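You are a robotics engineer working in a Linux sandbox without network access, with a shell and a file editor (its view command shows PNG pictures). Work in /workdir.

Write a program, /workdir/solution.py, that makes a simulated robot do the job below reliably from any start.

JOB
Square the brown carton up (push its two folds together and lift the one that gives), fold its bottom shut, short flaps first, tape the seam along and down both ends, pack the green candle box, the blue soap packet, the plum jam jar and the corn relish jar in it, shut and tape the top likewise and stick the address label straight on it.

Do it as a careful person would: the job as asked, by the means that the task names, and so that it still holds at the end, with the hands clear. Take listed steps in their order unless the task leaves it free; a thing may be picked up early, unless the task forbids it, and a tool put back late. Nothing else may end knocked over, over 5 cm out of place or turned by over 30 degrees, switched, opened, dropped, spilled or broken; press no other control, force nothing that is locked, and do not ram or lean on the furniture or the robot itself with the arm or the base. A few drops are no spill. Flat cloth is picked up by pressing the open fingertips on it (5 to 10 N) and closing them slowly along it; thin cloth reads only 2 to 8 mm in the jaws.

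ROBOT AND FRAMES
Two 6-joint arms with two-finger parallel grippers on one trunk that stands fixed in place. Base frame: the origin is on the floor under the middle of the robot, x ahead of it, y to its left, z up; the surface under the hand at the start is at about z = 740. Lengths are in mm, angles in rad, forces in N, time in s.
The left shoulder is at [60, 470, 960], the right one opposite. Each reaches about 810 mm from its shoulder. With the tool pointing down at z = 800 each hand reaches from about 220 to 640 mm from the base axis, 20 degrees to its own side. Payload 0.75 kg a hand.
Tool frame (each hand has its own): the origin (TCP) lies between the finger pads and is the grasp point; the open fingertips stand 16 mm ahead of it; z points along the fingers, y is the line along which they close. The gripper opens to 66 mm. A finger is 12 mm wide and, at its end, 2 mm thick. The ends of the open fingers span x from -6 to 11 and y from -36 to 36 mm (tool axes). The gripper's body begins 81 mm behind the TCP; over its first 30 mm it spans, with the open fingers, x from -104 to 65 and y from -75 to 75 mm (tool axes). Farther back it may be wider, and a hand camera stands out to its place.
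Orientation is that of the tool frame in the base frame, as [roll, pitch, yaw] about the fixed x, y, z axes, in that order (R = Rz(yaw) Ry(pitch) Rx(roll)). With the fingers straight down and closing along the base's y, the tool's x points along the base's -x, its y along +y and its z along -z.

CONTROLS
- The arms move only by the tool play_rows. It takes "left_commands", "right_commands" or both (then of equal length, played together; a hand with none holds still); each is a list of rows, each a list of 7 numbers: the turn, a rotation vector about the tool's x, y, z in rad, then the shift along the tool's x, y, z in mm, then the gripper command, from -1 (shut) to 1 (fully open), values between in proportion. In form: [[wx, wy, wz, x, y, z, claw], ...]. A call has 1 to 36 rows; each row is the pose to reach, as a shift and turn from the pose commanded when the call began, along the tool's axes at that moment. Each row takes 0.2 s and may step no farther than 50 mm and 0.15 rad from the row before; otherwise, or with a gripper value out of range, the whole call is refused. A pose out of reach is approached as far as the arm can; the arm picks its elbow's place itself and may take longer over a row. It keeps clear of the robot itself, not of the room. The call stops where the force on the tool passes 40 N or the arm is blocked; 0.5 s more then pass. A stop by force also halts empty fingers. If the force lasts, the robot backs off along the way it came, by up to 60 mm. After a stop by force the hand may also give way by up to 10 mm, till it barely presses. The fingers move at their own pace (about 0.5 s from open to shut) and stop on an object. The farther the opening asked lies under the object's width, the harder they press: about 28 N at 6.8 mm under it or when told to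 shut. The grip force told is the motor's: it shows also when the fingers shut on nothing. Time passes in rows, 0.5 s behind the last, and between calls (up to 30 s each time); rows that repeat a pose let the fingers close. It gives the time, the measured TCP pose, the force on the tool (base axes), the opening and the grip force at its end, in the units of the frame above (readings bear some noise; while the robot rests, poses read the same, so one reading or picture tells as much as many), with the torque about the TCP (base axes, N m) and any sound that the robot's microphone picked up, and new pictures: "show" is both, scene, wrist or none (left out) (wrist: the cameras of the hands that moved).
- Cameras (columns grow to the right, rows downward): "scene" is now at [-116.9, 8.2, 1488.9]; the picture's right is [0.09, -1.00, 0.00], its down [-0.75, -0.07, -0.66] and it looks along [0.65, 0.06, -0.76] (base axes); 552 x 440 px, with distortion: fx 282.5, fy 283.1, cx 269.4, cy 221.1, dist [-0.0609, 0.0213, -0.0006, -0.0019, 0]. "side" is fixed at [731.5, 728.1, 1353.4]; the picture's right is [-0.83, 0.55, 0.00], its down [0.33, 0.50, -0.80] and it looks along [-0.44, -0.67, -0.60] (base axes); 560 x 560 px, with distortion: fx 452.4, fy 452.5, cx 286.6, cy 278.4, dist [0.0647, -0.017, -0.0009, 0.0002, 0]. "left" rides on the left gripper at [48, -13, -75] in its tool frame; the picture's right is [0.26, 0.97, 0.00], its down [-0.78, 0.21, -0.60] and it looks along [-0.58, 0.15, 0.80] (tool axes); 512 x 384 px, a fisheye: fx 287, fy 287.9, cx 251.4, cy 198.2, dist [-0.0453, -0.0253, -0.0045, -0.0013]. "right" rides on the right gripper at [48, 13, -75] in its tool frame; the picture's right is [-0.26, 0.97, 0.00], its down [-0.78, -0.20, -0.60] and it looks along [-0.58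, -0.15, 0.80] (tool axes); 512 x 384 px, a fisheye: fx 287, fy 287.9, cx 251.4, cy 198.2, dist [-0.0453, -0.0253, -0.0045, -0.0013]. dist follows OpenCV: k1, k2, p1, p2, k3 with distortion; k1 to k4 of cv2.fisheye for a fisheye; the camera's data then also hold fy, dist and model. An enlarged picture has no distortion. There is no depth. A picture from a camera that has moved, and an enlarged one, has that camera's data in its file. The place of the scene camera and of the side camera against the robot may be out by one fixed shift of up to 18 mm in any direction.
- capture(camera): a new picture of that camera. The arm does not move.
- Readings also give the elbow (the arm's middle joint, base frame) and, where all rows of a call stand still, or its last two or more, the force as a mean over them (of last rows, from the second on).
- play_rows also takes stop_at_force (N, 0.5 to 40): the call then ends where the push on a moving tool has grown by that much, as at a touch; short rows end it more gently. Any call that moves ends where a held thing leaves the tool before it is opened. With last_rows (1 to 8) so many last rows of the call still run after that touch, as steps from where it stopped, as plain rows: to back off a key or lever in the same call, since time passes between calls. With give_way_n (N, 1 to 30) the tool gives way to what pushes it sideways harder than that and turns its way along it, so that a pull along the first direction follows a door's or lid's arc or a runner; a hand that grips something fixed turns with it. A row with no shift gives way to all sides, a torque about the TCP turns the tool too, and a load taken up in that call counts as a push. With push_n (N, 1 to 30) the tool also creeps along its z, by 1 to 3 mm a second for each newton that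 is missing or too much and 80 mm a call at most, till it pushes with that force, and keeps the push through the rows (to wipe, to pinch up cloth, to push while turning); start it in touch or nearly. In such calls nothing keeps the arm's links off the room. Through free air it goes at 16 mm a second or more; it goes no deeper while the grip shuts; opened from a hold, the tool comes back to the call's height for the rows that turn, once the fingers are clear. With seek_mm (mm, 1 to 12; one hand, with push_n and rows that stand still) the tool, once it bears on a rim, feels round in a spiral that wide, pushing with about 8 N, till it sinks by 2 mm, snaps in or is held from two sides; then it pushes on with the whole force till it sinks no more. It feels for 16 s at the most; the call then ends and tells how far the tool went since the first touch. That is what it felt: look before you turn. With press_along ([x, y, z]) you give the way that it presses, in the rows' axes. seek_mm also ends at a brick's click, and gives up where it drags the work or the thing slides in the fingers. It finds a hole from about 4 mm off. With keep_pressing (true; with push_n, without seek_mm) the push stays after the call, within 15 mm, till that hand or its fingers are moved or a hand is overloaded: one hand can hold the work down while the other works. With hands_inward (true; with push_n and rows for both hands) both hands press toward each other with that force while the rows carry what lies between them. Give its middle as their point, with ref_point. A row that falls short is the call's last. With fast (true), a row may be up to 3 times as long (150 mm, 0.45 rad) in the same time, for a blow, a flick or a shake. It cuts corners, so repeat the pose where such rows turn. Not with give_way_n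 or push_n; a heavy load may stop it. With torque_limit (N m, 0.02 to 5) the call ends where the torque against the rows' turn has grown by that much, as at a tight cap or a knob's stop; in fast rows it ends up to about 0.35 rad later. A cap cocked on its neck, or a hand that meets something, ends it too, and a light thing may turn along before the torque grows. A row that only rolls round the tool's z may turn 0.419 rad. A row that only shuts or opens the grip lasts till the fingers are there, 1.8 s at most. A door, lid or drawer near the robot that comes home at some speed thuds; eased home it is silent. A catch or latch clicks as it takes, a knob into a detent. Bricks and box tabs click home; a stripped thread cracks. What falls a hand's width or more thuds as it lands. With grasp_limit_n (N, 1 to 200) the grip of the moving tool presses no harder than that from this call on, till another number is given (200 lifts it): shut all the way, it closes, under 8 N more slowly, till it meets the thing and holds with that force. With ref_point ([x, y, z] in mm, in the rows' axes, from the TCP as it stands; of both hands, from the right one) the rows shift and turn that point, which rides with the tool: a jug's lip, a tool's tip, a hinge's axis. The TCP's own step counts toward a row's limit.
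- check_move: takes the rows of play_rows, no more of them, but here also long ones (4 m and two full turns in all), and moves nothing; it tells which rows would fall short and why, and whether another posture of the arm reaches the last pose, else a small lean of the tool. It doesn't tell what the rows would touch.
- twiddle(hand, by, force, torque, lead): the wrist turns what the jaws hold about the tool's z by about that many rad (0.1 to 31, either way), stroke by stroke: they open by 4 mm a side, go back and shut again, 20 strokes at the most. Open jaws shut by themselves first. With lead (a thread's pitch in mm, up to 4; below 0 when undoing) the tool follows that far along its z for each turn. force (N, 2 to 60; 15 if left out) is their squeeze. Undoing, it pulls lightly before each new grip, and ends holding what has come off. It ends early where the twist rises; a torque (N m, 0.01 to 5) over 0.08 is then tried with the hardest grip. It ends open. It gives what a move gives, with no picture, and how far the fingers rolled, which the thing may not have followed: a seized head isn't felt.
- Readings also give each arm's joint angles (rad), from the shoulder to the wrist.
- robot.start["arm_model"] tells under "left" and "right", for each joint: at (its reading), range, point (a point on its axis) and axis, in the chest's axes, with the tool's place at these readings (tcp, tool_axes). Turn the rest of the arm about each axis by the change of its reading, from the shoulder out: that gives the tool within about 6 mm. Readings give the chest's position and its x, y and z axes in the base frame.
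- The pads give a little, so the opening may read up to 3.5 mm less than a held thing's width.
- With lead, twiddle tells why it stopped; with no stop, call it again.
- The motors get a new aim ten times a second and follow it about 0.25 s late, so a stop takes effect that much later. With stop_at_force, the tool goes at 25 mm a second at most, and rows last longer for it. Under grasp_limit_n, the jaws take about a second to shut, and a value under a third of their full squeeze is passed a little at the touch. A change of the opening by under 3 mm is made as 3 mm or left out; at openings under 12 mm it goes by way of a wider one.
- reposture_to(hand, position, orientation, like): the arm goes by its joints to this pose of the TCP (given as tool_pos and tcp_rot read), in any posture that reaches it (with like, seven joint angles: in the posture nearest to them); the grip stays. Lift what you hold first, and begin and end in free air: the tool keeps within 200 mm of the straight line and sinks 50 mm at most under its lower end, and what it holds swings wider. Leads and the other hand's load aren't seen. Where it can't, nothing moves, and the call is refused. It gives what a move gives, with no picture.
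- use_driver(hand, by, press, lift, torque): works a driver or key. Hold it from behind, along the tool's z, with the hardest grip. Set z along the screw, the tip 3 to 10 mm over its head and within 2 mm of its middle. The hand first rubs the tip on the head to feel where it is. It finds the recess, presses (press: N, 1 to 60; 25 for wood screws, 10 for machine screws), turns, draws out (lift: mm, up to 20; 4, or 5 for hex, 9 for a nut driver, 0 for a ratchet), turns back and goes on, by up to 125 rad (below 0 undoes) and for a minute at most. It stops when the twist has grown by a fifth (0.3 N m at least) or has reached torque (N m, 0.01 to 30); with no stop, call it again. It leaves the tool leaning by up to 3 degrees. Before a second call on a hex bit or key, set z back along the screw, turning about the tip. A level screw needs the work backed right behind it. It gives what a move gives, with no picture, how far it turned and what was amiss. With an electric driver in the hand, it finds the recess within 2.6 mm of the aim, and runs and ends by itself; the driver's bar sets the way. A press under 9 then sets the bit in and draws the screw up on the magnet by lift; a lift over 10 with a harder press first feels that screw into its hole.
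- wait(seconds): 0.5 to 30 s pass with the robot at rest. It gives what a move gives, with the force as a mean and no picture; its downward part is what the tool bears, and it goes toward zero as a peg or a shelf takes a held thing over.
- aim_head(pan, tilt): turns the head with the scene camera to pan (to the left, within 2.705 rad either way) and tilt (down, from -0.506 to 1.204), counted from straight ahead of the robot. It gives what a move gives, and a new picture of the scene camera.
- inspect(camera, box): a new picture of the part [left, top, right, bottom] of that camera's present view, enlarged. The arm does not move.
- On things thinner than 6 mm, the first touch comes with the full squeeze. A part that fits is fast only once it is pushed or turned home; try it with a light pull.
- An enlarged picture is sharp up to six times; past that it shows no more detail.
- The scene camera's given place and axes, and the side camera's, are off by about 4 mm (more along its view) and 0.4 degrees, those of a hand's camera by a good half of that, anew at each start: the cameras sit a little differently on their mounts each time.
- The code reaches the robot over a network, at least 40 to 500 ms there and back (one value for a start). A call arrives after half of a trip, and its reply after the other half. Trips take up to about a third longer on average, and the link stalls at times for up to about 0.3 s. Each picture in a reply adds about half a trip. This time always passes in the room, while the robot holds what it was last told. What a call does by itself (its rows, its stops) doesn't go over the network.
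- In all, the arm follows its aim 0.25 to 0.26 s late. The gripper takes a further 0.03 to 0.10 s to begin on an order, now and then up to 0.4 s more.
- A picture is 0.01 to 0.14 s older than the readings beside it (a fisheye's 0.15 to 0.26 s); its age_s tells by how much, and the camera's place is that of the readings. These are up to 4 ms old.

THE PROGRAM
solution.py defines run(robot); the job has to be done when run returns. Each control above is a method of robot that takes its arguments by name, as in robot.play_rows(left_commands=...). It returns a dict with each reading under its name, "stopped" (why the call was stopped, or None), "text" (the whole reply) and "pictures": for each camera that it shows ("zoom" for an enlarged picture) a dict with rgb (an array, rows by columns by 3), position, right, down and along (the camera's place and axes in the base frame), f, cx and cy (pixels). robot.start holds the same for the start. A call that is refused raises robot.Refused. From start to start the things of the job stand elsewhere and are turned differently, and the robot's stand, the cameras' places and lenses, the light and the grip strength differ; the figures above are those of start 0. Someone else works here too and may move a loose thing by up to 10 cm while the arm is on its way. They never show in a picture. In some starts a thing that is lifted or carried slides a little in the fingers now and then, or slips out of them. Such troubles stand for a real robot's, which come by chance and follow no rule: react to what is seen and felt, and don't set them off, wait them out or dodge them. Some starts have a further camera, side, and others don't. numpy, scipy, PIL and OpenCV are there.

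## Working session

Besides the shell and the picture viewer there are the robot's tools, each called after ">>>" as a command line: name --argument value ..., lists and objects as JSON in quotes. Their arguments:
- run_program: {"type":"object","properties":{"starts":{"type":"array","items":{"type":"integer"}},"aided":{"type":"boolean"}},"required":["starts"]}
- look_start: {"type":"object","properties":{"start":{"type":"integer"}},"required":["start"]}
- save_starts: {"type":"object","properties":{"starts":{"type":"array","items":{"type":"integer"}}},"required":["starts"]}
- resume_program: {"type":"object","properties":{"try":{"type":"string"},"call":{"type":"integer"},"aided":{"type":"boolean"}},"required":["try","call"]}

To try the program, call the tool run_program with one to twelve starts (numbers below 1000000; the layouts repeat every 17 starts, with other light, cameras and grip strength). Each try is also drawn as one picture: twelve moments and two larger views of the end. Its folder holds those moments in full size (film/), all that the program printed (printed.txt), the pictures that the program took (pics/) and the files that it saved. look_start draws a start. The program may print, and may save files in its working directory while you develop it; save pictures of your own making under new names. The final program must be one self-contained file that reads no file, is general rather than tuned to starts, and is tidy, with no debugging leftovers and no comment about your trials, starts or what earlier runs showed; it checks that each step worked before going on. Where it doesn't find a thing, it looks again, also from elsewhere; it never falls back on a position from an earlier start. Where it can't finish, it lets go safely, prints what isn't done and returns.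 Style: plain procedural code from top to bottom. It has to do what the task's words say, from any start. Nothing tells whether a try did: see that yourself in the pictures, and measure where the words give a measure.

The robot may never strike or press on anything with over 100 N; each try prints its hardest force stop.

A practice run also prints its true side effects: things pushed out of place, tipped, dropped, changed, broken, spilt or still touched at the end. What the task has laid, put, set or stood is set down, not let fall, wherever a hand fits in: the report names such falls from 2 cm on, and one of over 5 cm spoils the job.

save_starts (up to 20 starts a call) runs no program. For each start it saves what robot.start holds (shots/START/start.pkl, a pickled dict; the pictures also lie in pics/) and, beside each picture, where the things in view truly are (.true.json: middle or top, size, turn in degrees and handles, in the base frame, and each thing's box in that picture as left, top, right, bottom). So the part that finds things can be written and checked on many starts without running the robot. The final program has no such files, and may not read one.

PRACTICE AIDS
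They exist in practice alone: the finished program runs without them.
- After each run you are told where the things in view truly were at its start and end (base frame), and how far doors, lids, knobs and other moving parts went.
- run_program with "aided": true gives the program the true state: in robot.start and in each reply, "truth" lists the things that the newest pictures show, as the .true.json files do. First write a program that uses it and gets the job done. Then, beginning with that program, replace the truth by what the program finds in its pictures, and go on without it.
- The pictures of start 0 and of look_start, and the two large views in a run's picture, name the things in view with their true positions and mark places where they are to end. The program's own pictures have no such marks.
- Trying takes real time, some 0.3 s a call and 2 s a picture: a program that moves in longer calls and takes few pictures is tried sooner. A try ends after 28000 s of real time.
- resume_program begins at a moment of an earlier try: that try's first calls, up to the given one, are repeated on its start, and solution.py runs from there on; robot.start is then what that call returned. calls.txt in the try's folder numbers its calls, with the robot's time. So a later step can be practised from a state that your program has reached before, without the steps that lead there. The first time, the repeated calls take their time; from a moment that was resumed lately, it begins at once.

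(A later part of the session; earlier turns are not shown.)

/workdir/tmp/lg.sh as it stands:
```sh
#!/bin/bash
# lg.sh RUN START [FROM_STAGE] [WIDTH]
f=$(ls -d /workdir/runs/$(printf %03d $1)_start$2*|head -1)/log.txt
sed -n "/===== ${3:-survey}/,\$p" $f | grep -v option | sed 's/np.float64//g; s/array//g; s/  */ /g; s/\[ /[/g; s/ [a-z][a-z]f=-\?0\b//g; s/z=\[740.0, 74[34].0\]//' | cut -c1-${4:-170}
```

```bash
cd /workdir && bash tmp/lg.sh 109 217 'take_gun()' 140 | head -64 | grep -v "heard: rip'\]$"
```

```text
[195 362.1] ===== take_gun()
[199 378.5] saw tape [601. 399. -86.] m 0.77 err [-2. -7. 2.]
[208 396.3] gun up l: e=[0.7 -1.2 -15.4] F=[0. -1. -8.] gap=22/25N r: e=[3.3 1.5 14.5] F=[6. 4. 6.] gap=66/0N
[209 402.3] roller [-153. 27. 14.] lag [-2, -1, 16] F [-2, -5, 5] 21.8 
[214 406.3] held [-0. 2. -8. -2. -7. -2.] m 0.60 roller [-164. -10. -15.] err c [-3. 3. -2.] h [4. -1. -3.]
[217 408.8] held [4. 2. -9. -2. -8. -1.] m 0.69 roller [-153. 1. -14.] err c [-3. 2. -6.] h [2. 1. -8.]
[219 410.4] held [7. 2. -9. -3. -9. -0.] m 0.67 roller [-156. 4. -12.] err c [-3. 2. -9.] h [1. 2. -11.]
[219 410.4] ===== tape_near_end()
[223 415.9] roller [-143. 5. -54.] lag [1, 2, -1] F [2, 7, 6] 21.8 
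[224 417.4] roller [-130. 6. -53.] lag [10, -1, -1] F [7, 6, 6] 22.1 
[225 418.4] roller [-120. 6. -51.] lag [11, -1, -1] F [7, 6, 5] 22.8 
[226 419.2] roller [-107. 6. -48.] lag [10, -1, -1] F [7, 5, 6] 23.8 heard: rip
[227 419.2] !! ['heard: rip, rip']
[227 422.5] roller [-86. 6. -0.] lag [8, 0, 1] F [4, 0, 8] 25.7 heard: rip, rip
[228 425.7] roller [-116. 6. 24.] lag [2, 1, 1] F [2, 6, 4] 21.8 
[228 425.7] ===== tape_along()
[229 425.7] look [386. 13.] yaw 34 wall 92 m 0.84 err [-6. -1. 0. 1.] bbf=90 fbf=90 lbf=93 rbf=97
[234 429.8] held [9. 1. -12. -2. -11. -2.] m 0.70 roller [-118. 4. 21.] err c [-4. 5. -4.] h [-0. 4. -5.]
[237 432.0] held [8. 1. -11. -0. -13. -1.] m 0.66 roller [-108. -3. 27.] err c [-3. 3. -6.] h [-2. 5. -6.]
[239 433.4] held [10. 0. -11. 0. -14. -1.] m 0.63 roller [-112. 6. 26.] err c [-3. 3. -6.] h [-2. 5. -6.]
[240 434.8] roller [-114. 10. 23.] lag [1, -1, -1] F [1, 2, 2] 21.8 
[241 435.9] roller [-112. 7. 18.] lag [1, 0, 0] F [-1, 1, 2] 21.8 
[242 437.1] roller [-114. 7. 14.] lag [2, 0, -1] F [0, 0, 2] 21.8 
[243 438.0] roller [-114. 8. 10.] lag [3, 0, 0] F [1, 1, 1] 21.8 
[244 438.9] roller [-113. 8. 8.] lag [2, -1, -2] F [1, 1, 0] 21.8 
[245 439.9] roller [-112. 6. 8.] lag [2, -1, -6] F [0, 1, -2] 21.8 
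[246 440.8] roller [-112. 5. 8.] lag [1, -1, -10] F [1, 2, -4] 21.8 heard: rip
[247 441.7] roller [-113. 4. 7.] lag [2, -1, -14] F [1, 1, -4] 21.8 
[248 442.6] roller [-113. 3. 7.] lag [4, -2, -18] F [1, 0, -7] 21.8 
[249 443.5] roller [-114. 1. 7.] lag [3, -2, -22] F [2, 0, -10] 21.8 
[250 445.0] roller [-96. 3. 7.] lag [3, -4, -22] F [2, 4, -3] 21.8 
[252 450.0] roller [-50. 3. 7.] lag [2, -4, -21] F [1, 5, -2] 21.8 
[253 451.8] roller [-50. 7. 27.] lag [1, 0, -1] F [1, 0, 7] 21.8 
[254 451.8] look [385. 13.] yaw 34 wall 92 m 0.92 err [-7. -0. 0. 1.] bbf=90 fbf=90 lbf=93 rbf=97
[257 454.7] held [9. 1. -10. 1. -12. -1.] m 0.58 roller [-110. 13. 27.] err c [-3. 3. -5.] h [-1. 5. -6.]
[259 456.1] held [9. 1. -11. 0. -12. -0.] m 0.60 roller [-109. 10. 26.] err c [-3. 3. -5.] h [-2. 5. -6.]
[260 457.8] roller [-111. 10. 23.] lag [2, -1, 0] F [0, 0, 1] 21.8 
[261 458.6] roller [-109. 9. 18.] lag [1, 0, 1] F [0, 1, 1] 21.8 
[262 459.6] roller [-108. 9. 13.] lag [1, 0, 1] F [1, 2, 2] 21.8 
[263 460.5] roller [-108. 10. 10.] lag [0, 0, 1] F [0, 1, 2] 21.8 
[264 461.4] roller [-109. 8. 8.] lag [2, 0, -2] F [2, 1, 0] 21.8 
[265 462.4] roller [-109. 8. 8.] lag [1, -1, -6] F [1, 1, -3] 21.8 
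[266 463.3] roller [-109. 6. 8.] lag [1, -2, -10] F [1, 1, -5] 21.8 
[267 464.2] roller [-109. 5. 8.] lag [1, -2, -14] F [1, 1, -5] 21.8 
[268 465.1] roller [-109. 3. 7.] lag [1, -2, -17] F [0, 2, -7] 21.8 
[269 466.1] roller [-109. 1. 7.] lag [1, -2, -22] F [1, 1, -10] 21.8 
[270 468.5] roller [-51. 2. 6.] lag [2, -4, -21] F [2, 5, -3] 21.8 
[271 470.4] roller [-10. 2. 7.] lag [4, -3, -21] F [2, 5, -3] 21.8 
[272 470.4] !! ['heard: snap']
[272 472.1] roller [-7. 7. 28.] lag [2, 0, -2] F [1, 0, 8] 21.8 heard: snap
[273 472.1] look [385. 13.] yaw 34 wall 92 m 0.92 err [-7. -1. 0. 1.] bbf=90 fbf=90 lbf=93 rbf=97
[275 474.2] held [8. 1. -11. 1. -10. 0.] m 0.67 roller [-66. 11. 29.] err c [-3. 4. -5.] h [-3. 6. -5.]
[277 475.6] held [7. 1. -12. 1. -11. -0.] m 0.67 roller [-68. 7. 26.] err c [-3. 3. -4.] h [-3. 7. -4.]
[278 477.0] roller [-67. 7. 21.] lag [0, 1, 1] F [0, 1, 1] 21.8 
[279 477.9] roller [-67. 8. 18.] lag [1, 1, 0] F [0, 1, 0] 21.8 
[280 478.8] roller [-67. 9. 14.] lag [2, 0, 0] F [0, 1, 1] 21.8 
[281 479.7] roller [-67. 9. 11.] lag [2, 0, 0] F [1, 1, 2] 21.8 
[282 480.6] roller [-70. 6. 9.] lag [3, 1, -3] F [0, 0, 0] 21.8 
[283 481.5] roller [-70. 5. 9.] lag [2, 0, -7] F [0, 0, -3] 21.8 
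[284 482.4] roller [-69. 5. 9.] lag [2, -1, -11] F [0, 1, -3] 21.8 
[285 483.4] roller [-69. 3. 8.] lag [2, -1, -15] F [1, 1, -6] 21.8 
[286 484.2] roller [-69. 1. 8.] lag [3, -2, -19] F [0, 1, -9] 21.8 
```

```bash
cd /workdir && bash tmp/lg.sh 109 217 'take_gun()' 150 | sed -n '65,175p' | grep -v "!! " | grep -vE "roller \[-?[0-9]+\. [0-9]+\. (1[0-9]|2[0-9]|9)\.\] lag \[-?[0-9], -?[0-9], -?[0-9]\]" | head -80
```

```text
[287 485.2] roller [-70. -1. 8.] lag [4, -2, -23] F [0, 2, -11] 21.8 
[288 487.7] roller [-8. 2. 8.] lag [3, -4, -23] F [2, 4, -2] 21.8 
[289 489.6] roller [32. -3. 7.] lag [4, 1, -22] F [1, -4, -6] 21.8 
[291 491.3] look [386. 13.] yaw 34 wall 92 m 0.94 err [-6. 1. 0. 1.] bbf=90 fbf=90 lbf=92 rbf=97
[295 495.3] held [7. 1. -12. 1. -6. -2.] m 0.69 roller [-34. 26. 28.] err c [-5. 6. -4.] h [-2. 7. -7.]
[298 497.9] held [6. 1. -12. 1. -7. 0.] m 0.70 roller [-21. 4. 26.] err c [-3. 4. -5.] h [-3. 7. -5.]
[301 500.4] held [7. 1. -12. 1. -7. 0.] m 0.69 roller [-27. 9. 25.] err c [-4. 4. -5.] h [-3. 7. -5.]
[306 505.7] roller [-26. 7. 8.] lag [0, 0, -3] F [0, 2, -2] 21.8 
[307 506.6] roller [-26. 6. 8.] lag [-1, -1, -7] F [-1, 0, -2] 21.8 heard: rip
[308 507.5] roller [-25. 4. 8.] lag [-1, -1, -11] F [0, 1, -5] 21.8 
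[309 508.4] roller [-25. 3. 8.] lag [-1, -2, -15] F [0, 1, -8] 21.8 
[310 509.3] roller [-25. 1. 8.] lag [0, -2, -18] F [0, 1, -9] 21.8 
[311 511.8] roller [29. -0. 7.] lag [3, -1, -18] F [1, -5, -5] 21.8 heard: rip, rip
[312 513.7] roller [72. -1. 8.] lag [4, -1, -18] F [1, -4, -4] 21.8 heard: rip
[313 515.7] roller [115. -1. 8.] lag [3, 0, -19] F [2, -5, -5] 21.8 heard: rip
[313 515.7] ===== tape_far_end()
[314 515.7] look [386. 13.] yaw 34 wall 92 m 0.90 err [-6. 0. -0. 1.] bbf=90 fbf=90 lbf=91 rbf=97
[316 522.7] look [386. 13.] yaw 34 wall 92 m 0.85 err [-6. 1. -0. 1.] bbf=90 fbf=90 lbf=91 rbf=97
[319 526.6] roller [123. -1. 29.] lag [1, 1, 0] F [2, -6, 6] 21.8 
[320 532.3] roller [150. -1. 16.] lag [2, 3, -1] F [6, -6, 3] 21.8 
[321 532.3] look [386. 13.] yaw 34 wall 93 m 0.86 err [-6. 1. -0. 1.] bbf=90 fbf=90 lbf=91 rbf=97
[323 534.9] held [4. 3. -11. 2. -8. 0.] m 0.65 roller [154. -4. 12.] err c [-6. 5. -2.] h [-6. 7. -2.]
[324 536.3] roller [153. -3. 14.] lag [0, 4, 0] F [1, 0, 7] 21.8 
[328 539.7] held [2. 4. -10. 2. -8. 0.] m 0.62 roller [154. -0. 3.] err c [-5. 4. -3.] h [-5. 5. -3.]
[329 543.0] roller [120. -2. 10.] lag [-3, -1, -8] F [-4, 7, 5] 21.8 
[330 543.9] roller [119. -1. 10.] lag [-2, -1, -7] F [-5, 7, 4] 21.8 
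[331 547.6] roller [138. 2. -6.] lag [-21, -11, -4] F [-13, 6, 6] 21.8 heard: rip
[332 548.5] roller [138. 2. -6.] lag [-21, -11, -4] F [-13, 5, 7] 21.8 
[333 552.2] roller [138. 2. -15.] lag [-20, -10, -3] F [-13, 6, 7] 21.8 
[334 553.2] roller [138. 2. -15.] lag [-20, -10, -3] F [-13, 6, 7] 21.9 
[335 556.1] roller [133. -0. -58.] lag [-15, -6, -3] F [-2, -5, 2] 21.9 heard: rip, rip
[337 566.5] roller [121. 1. -40.] lag [-10, -5, -3] F [-8, 7, 5] 23.8 heard: snap
[338 569.6] roller [162. 29. 54.] lag [1, -1, -4] F [0, 1, 6] 23.3 
[339 570.9] ===== put_gun_back()
[343 575.5] held [8. -0. -14. -1. -11. 1.] m 0.66 roller [359. 161. 23.] err c [-15. 7. -2.] h [-5. 8. -5.]
[355 614.6] look [382. 23.] yaw 32 wall 92 m 0.86 err [-10. -2. -1. -0.] 
[355 614.6] tape [23. 22. 22. 17. -0. -1. -1. -1. 10. 11. 12. 11. 11. 11. 11. 10. 11. 10. 11.]
[355 614.6] tape [19. 18. 19.]
[356 614.6] saw tape [598. 404. -86.] m 0.74
[356 614.6] saw candle [452. 459. -83.] m 0.68 err [-9. -4. -6.]
[356 614.6] saw soap [367. 303. -107.] m 0.51 err [-6. 1. -5.]
[356 614.6] saw jam [387. 403. 0.] m 0.56 err [-4. 2. 0.]
[356 614.6] saw relish [327. 482. -0.] m 0.87 err [-10. -4. 0.]
[359 624.3] look [382. 24.] yaw 32 wall 92 m 0.94 err [-8. -1. -1. 1.] bbf=90 fbf=90 lbf=90 rbf=97
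[362 628.6] ===== bring_gun()
[362 628.6] ===== take_gun()
[366 641.1] saw tape [604. 404. -85.] m 0.79 err [-1. -7. 1.]
[374 658.6] gun up l: e=[2.2 -1.3 -13.7] F=[0. -1. -7.] gap=22/25N r: e=[1.1 5.1 13.3] F=[0. -0. 8.] gap=66/0N
[375 664.5] roller [-154. 26. 17.] lag [-2, 0, 13] F [-1, -6, 5] 21.8 
[379 667.7] held [1. 1. -9. -2. -1. -1.] m 0.72 roller [-160. 10. -12.] err c [-4. 3. -7.] h [-1. 2. -8.]
[382 670.1] held [2. 1. -9. -2. -1. -1.] m 0.80 roller [-156. 5. -10.] err c [-4. 4. -7.] h [-0. 2. -8.]
[382 670.1] ===== tape_near_end()
[384 674.0] roller [-145. 3. -52.] lag [3, 1, -3] F [2, 6, 6] 21.8 
[385 675.6] roller [-130. 3. -50.] lag [10, 0, -4] F [7, 5, 7] 21.9 
[386 676.5] roller [-120. 4. -48.] lag [10, 0, -4] F [6, 6, 6] 22.8 
[387 677.3] roller [-107. 5. -44.] lag [11, 0, -5] F [7, 6, 6] 23.8 heard: rip
[388 680.7] roller [-88. 9. 1.] lag [8, 0, -1] F [4, 0, 8] 25.3 heard: rip, rip
[389 683.8] ===== tape_along()
[390 683.8] look [385. 26.] yaw 33 wall 92 m 0.82 err [-4. -0. 1. 1.] bbf=90 fbf=90 lbf=90 rbf=97
[393 686.2] held [3. -0. -11. -1. -3. -2.] m 0.73 roller [-116. 4. 25.] err c [-5. 6. -3.] h [-1. 5. -5.]
[396 688.5] held [4. 0. -11. -1. -3. -2.] m 0.72 roller [-113. 7. 24.] err c [-5. 5. -4.] h [-1. 5. -5.]
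[403 695.4] roller [-112. 5. 8.] lag [1, 0, -11] F [1, 0, -3] 21.8 heard: rip
[404 696.3] roller [-112. 3. 8.] lag [1, 0, -15] F [0, 0, -6] 21.8 
[405 697.2] roller [-112. 2. 8.] lag [1, -1, -19] F [0, 1, -8] 21.8 
[406 698.1] roller [-113. 0. 8.] lag [2, -1, -22] F [1, 2, -9] 21.8 
[407 699.5] roller [-93. 1. 8.] lag [0, -2, -23] F [2, 4, -2] 21.8 heard: rip
[409 704.5] roller [-51. 2. 8.] lag [1, -2, -23] F [1, 5, -2] 21.8 heard: rip
[410 706.6] roller [-8. -3. 8.] lag [1, 0, -23] F [2, -5, -7] 21.8 heard: rip, rip
[411 708.5] roller [31. -4. 8.] lag [3, 0, -23] F [2, -3, -9] 21.8 heard: rip
[412 710.5] roller [73. -4. 8.] lag [4, 1, -23] F [3, -4, -8] 21.8 heard: rip
[413 712.5] roller [122. -2. 8.] lag [1, 0, -23] F [2, -4, -6] 21.8 heard: rip
[413 712.5] ===== tape_far_end()
[414 712.5] look [399. 30.] yaw 34 wall 91 m 0.80 err [0. -3. 2. -0.] bbf=90 fbf=90 lbf=91 rbf=97
[416 719.2] look [399. 31.] yaw 34 wall 92 m 0.82 err [-0. -2. 2. 1.] bbf=90 fbf=90 lbf=91 rbf=97
[418 722.4] roller [124. -3. 30.] lag [0, 3, -1] F [3, -5, 5] 21.8 
[419 727.9] roller [152. -2. 16.] lag [-1, 3, -1] F [4, -7, 2] 21.8 
[420 727.9] look [383. 28.] yaw 32 wall 93 m 0.80 err [-7. 1. 0. 1.] bbf=90 fbf=90 lbf=91 rbf=96
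[422 730.3] held [3. 3. -9. 4. -6. 1.] m 0.65 roller [172. -17. 1.] err c [-6. 4. -2.] h [-7. 6. -2.]
[423 732.1] roller [157. -3. 14.] lag [-3, 3, -2] F [-1, 1, 8] 21.8 
[426 734.1] held [1. 4. -9. 4. -6. 1.] m 0.65 roller [153. 1. 4.] err c [-4. 4. -3.] h [-4. 5. -3.]
```

```bash
cd /workdir && grep -h "pack,.* left option" runs/10[5-9]_start*/log.txt runs/097_start*/log.txt | grep -v "{}" | sed 's/.*pack,//; s/margin.*elbow [0-9.]*//' | sort | uniq | head -60; grep -h "saw " runs/109_start*/log.txt | awk '{for(i=1;i<=NF;i++) if($i=="m") {m=$(i+1); n=$4; if (m<0.42) print n, m}}' | sort | uniq -c | sort -k2,2 -k3,3n | head -40
```

```text
'blue soap packet' left option 0/2  {'carton': -14}
'blue soap packet' left option 0/2  {'carton': -15}
'blue soap packet' left option 0/2  {'carton': -24}
'blue soap packet' left option 0/2  {'carton': -29}
'blue soap packet' left option 0/2  {'carton': -9}
'blue soap packet' left option 0/2  {'plum jam jar': -10}
'blue soap packet' left option 0/2  {'red tape gun': 6}
'blue soap packet' left option 0/2  {'stand': -25}
'blue soap packet' left option 0/2  {'stand': -26}
'blue soap packet' left option 0/4  {'stand': -13, 'carton': -4}
'blue soap packet' left option 1/2  {'carton': -4}
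'blue soap packet' left option 1/2  {'stand': -12}
'blue soap packet' left option 1/4  {'carton': -1}
'corn relish jar' left option 3/12  {'red tape gun': 15}
'corn relish jar' left option 5/12  {'carton': 0}
'green candle box' left option 0/2  {'carton': 6}
'green candle box' left option 0/2  {'carton': 8}
'green candle box' left option 0/2  {'corn relish jar': 7}
'green candle box' left option 0/2  {'plum jam jar': -2}
'green candle box' left option 0/2  {'plum jam jar': -3}
'green candle box' left option 0/2  {'plum jam jar': -5}
'green candle box' left option 0/2  {'plum jam jar': -6}
'green candle box' left option 0/2  {'plum jam jar': 4}
'green candle box' left option 0/2  {'red tape gun': 11}
'green candle box' left option 0/2  {'red tape gun': 13}
'green candle box' left option 0/2  {'red tape gun': 14}
'green candle box' left option 0/2  {'red tape gun': 9}
'green candle box' left option 1/2  {'corn relish jar': -12, 'red tape gun': 14}
'green candle box' left option 1/2  {'corn relish jar': 7}
'green candle box' left option 1/2  {'plum jam jar': -11}
'green candle box' left option 1/2  {'plum jam jar': -12}
'green candle box' left option 1/2  {'red tape gun': 11}
'green candle box' left option 1/2  {'red tape gun': 6}
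'plum jam jar' left option 5/12  {'carton': 14}
     19 candle 0.00
      1 leaflet 0.36
      1 leaflet 0.41
      1 relish 0.04
      1 relish 0.38
      1 relish 0.41
```

```bash
cd /workdir && export OMP_NUM_THREADS=1 && mkdir -p old/c22 && cp core.py model.py sight.py look1.py work?.py dev.py old/c22/ && cat tmp/ed.py && cat work4.py
```

```text
def edit(f,*pairs):
    """edit(file, old, new, ...); old may be (start, end) markers"""
    s=open(f).read()
    for a,b in zip(pairs[::2],pairs[1::2]):
        if isinstance(a,tuple):
            i=s.index(a[0]); j=s.index(a[1],i) if a[1] else len(s); s=s[:i]+b+s[j:]
        else:
            assert s.count(a)==1,(f,a,s.count(a)); s=s.replace(a,b)
    open(f,'w').write(s)


# ------------------------------------------------------ the top and the label

LABEL_PLACE = -39.0  # across the carton


def far_flap_keys(azimuth, lean, flip):
    """The shut left fingers fold the far flap and hold it on their own side of the seam."""
    R = slanting(azimuth, lean, flip)
    keys = [tips_at(on_short_flap(1, b, r, fold), R, 0)
            for fold, b, r in ((0, 0, 66), (25, 0, 62), (45, 5, 58), (70, 18, 56), (90, 28, 55), (102, 28, 55))]
    return [shifted(keys[0], 25 * box_axes()[0] + 8 * Z), *keys, shifted(keys[-1], 110 * Z + 10 * box_axes()[1])]


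def shut_top():
    """The goods lie under the far flap, so that one is held until the back flap covers it."""
    for _ in range(2):
        if abs(yaw_of(WORLD['box']['u']) - taping_place()[1]) > 7:
            turn_to(taping_place()[1])
    keys = approach({'left': lambda: [far_flap_keys(azimuth, lean, flip) for azimuth in (215, 235)
                                      for lean in (35, 28) for flip in (1, -1)],
                     'right': lambda: [creasing_keys(-1, 0, 170, roll, flip)
                                       for roll in (0, 10, -10, -20) for flip in (1, -1)]}, look_at_carton)
    half = len(keys['right']) // 2 + 1
    play({h: k[1:7] for h, k in keys.items()}, step=6)
    set_box(folds=[-40, 95, -40, 92])
    note('short flaps'); peek()
    move('right', *keys['right'][7:half], step=6)
    move('right', *keys['right'][half:], step=10)
    back = approach({'right': lambda: [back_flap_keys(-45)]}, look_at_carton, ('carton',))['right']
    move('right', *back[1:-5], step=7)
    set_box(folds=[-40, 90, 88, 92])
    note('back flap'); peek()
    move('left', keys['left'][-1], step=15)
    front = approach({'left': lambda: front_flap_options(-45)}, look_at_carton)['left']
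    move('left', *front[1:], step=7)
    hold_seam(back[-5:])


def label_key(centre, yaw, slant, flip, tilt, opening):
    """The key that has the flat label by the right corner of its free end."""
    right, ahead = heading(yaw), heading(yaw + 90)
    R = axes((ahead * sind(slant) - right * cosd(slant)) * cosd(tilt) - Z * sind(tilt), flip * Z)
    return tips_at(centre - 43 * ahead + 16 * right, R, opening)


def labelling_keys(slant, tilt, flip):
    centre, yaw = WORLD['things']['address label']
    pinch, ahead = label_key(centre, yaw, slant, flip, tilt, 36), heading(yaw + 90)
    there = label_key(at(0, LABEL_PLACE, 0), yaw_of(WORLD['box']['u']) - 90, slant, flip, 4, 0)
    return [shifted(pinch, -45 * pinch[1][:, 2] * [1, 1, 0] - 15 * ahead), pinch, shifted(pinch, 10 * Z - 10 * ahead, 0),
            shifted(pinch, 40 * Z - 20 * ahead, 0), shifted(pinch, 130 * Z - 20 * ahead, 0),
            shifted(there, 110 * Z), shifted(there, 75 * Z), shifted(there, 10 * Z)]


def pressing_options():
    """Two left fingertips press on each quarter of the label."""
    places = [at(a, LABEL_PLACE + b, -6) for a, b in ((28, 10), (-28, 10), (-28, -20), (28, -20))]
    return [[tips_at(place + up * Z, R, 27) for place in places for up in (32, 0, 32)]
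            for R in (slanting(-90, lean, flip) for lean in (15, 25, 35) for flip in (1, -1))]


def label_slip(centre, yaw):
    """See how the label, which droops from the fingers, is shifted and turned from where it should be."""
    def model(x):
        ends = np.cumsum([-57 * Y, *[28.5 * turn(X, -share * x[3]) @ Y for share in (0, 0.7, 1.1, 1.25)]], 0)
        strips = np.array([[end + 38 * s * X for end in ends[i:i + 2] for s in (1, -1)] for i in range(4)])
        return list(centre + [x[0], x[1], 0] + strips @ (turn(Z, yaw + x[2]) @ turn(Y, x[4])).T)

    picture = zoom(centre, 140)
    x, _, match = fit(picture, evidence(picture, like_paper(picture)), model, [0, 0, 0, 24, -4], [8, 8, 8, 6, 2],
                      (40, 30, 20, 12, 8, 5, 4, 4))
    log('   label in hand', x, round(match, 2))
    if match < 0.3:
        raise Trouble('the label is not in the fingers')
    return np.append(x[:2] - np.clip(x[:2], -5, 5), 0), x[2]


def check_label():
    picture, yaw = look_at_carton(), yaw_of(WORLD['box']['u']) - 90
    up = (RIM['upright'] + 2 - TABLE - LOOKS['address label'][1]) * Z
    x, match, _ = locate(picture, 2 * like_paper(picture) - 1, lambda x: [thing_parts('address label', x)[0] + up],
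                         [(*at(0, LABEL_PLACE, 0)[:2], yaw + more) for more in (0, -15, 15)], [30, 30, 15], 40)
    log('   label on top', where(np.r_[x[:2], 0])[:2], round(x[2] - yaw, 1), round(match, 2))
    if match < 0.5 or abs(x[2] - yaw) > 8:
        raise Trouble('the label is not straight on the carton')


def lay_label():
    """The right hand lays the label down from its far end on; the left one holds it while the right lets go."""
    park('left')
    keys = approach({'right': lambda: [labelling_keys(slant, tilt, flip) for tilt in (10, 22, 30)
                                       for slant in (25, 10, 40, 2) for flip in (1, -1)]},
                    lambda: look_at('address label'), ('carton', 'arm', 'feeder'))['right']
    planned, yaw = at(0, LABEL_PLACE, 0), yaw_of(WORLD['box']['u'])
    move('right', keys[1], step=10)
    settle('right'); see_label('at')
    jaws('right', 0); note('shut')
    move('right', *keys[2:5], step=10)
    move('right', *keys[5:7], step=16)
    settle('right'); see_label('over')
    shift, twist = label_slip(planned + 75 * Z, yaw - 90)
    look_at_carton()
    u, n = box_axes()
    R = turn(Z, yaw_of(u) - yaw - twist)
    laid = at(0, LABEL_PLACE, 0) + R @ (keys[7][0] - planned - shift), R @ keys[7][1], 0
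    move('right', *[shifted(laid, (up - 10) * Z + up**2 / 170 * u) for up in (70, 55, 40, 25, 10)], step=6); see_label('up 10')
    press = approach({'left': pressing_options}, look_at_carton, ('carton',))['left']
    move('left', press[1], step=8)
    bear('left', 14); see_label('held')
    move('right', shifted(aim('right'), 8 * Z, 16), shifted(aim('right'), 8 * Z, 16))
    withdraw('right', 60, step=8); see_label('gone')
    park('right')
    ease('left')
    move('left', press[2], step=10)


def press_label():
    keys = approach({'left': pressing_options}, look_at_carton)['left']
    for i in range(0, len(keys), 3):
        move('left', *keys[i:i + 2], step=10)
        bear('left', 11)
        ease('left')
        move('left', keys[i + 2], step=15)
    withdraw('left', 50)
    park('left'); see_label('end')
    check_label()
```

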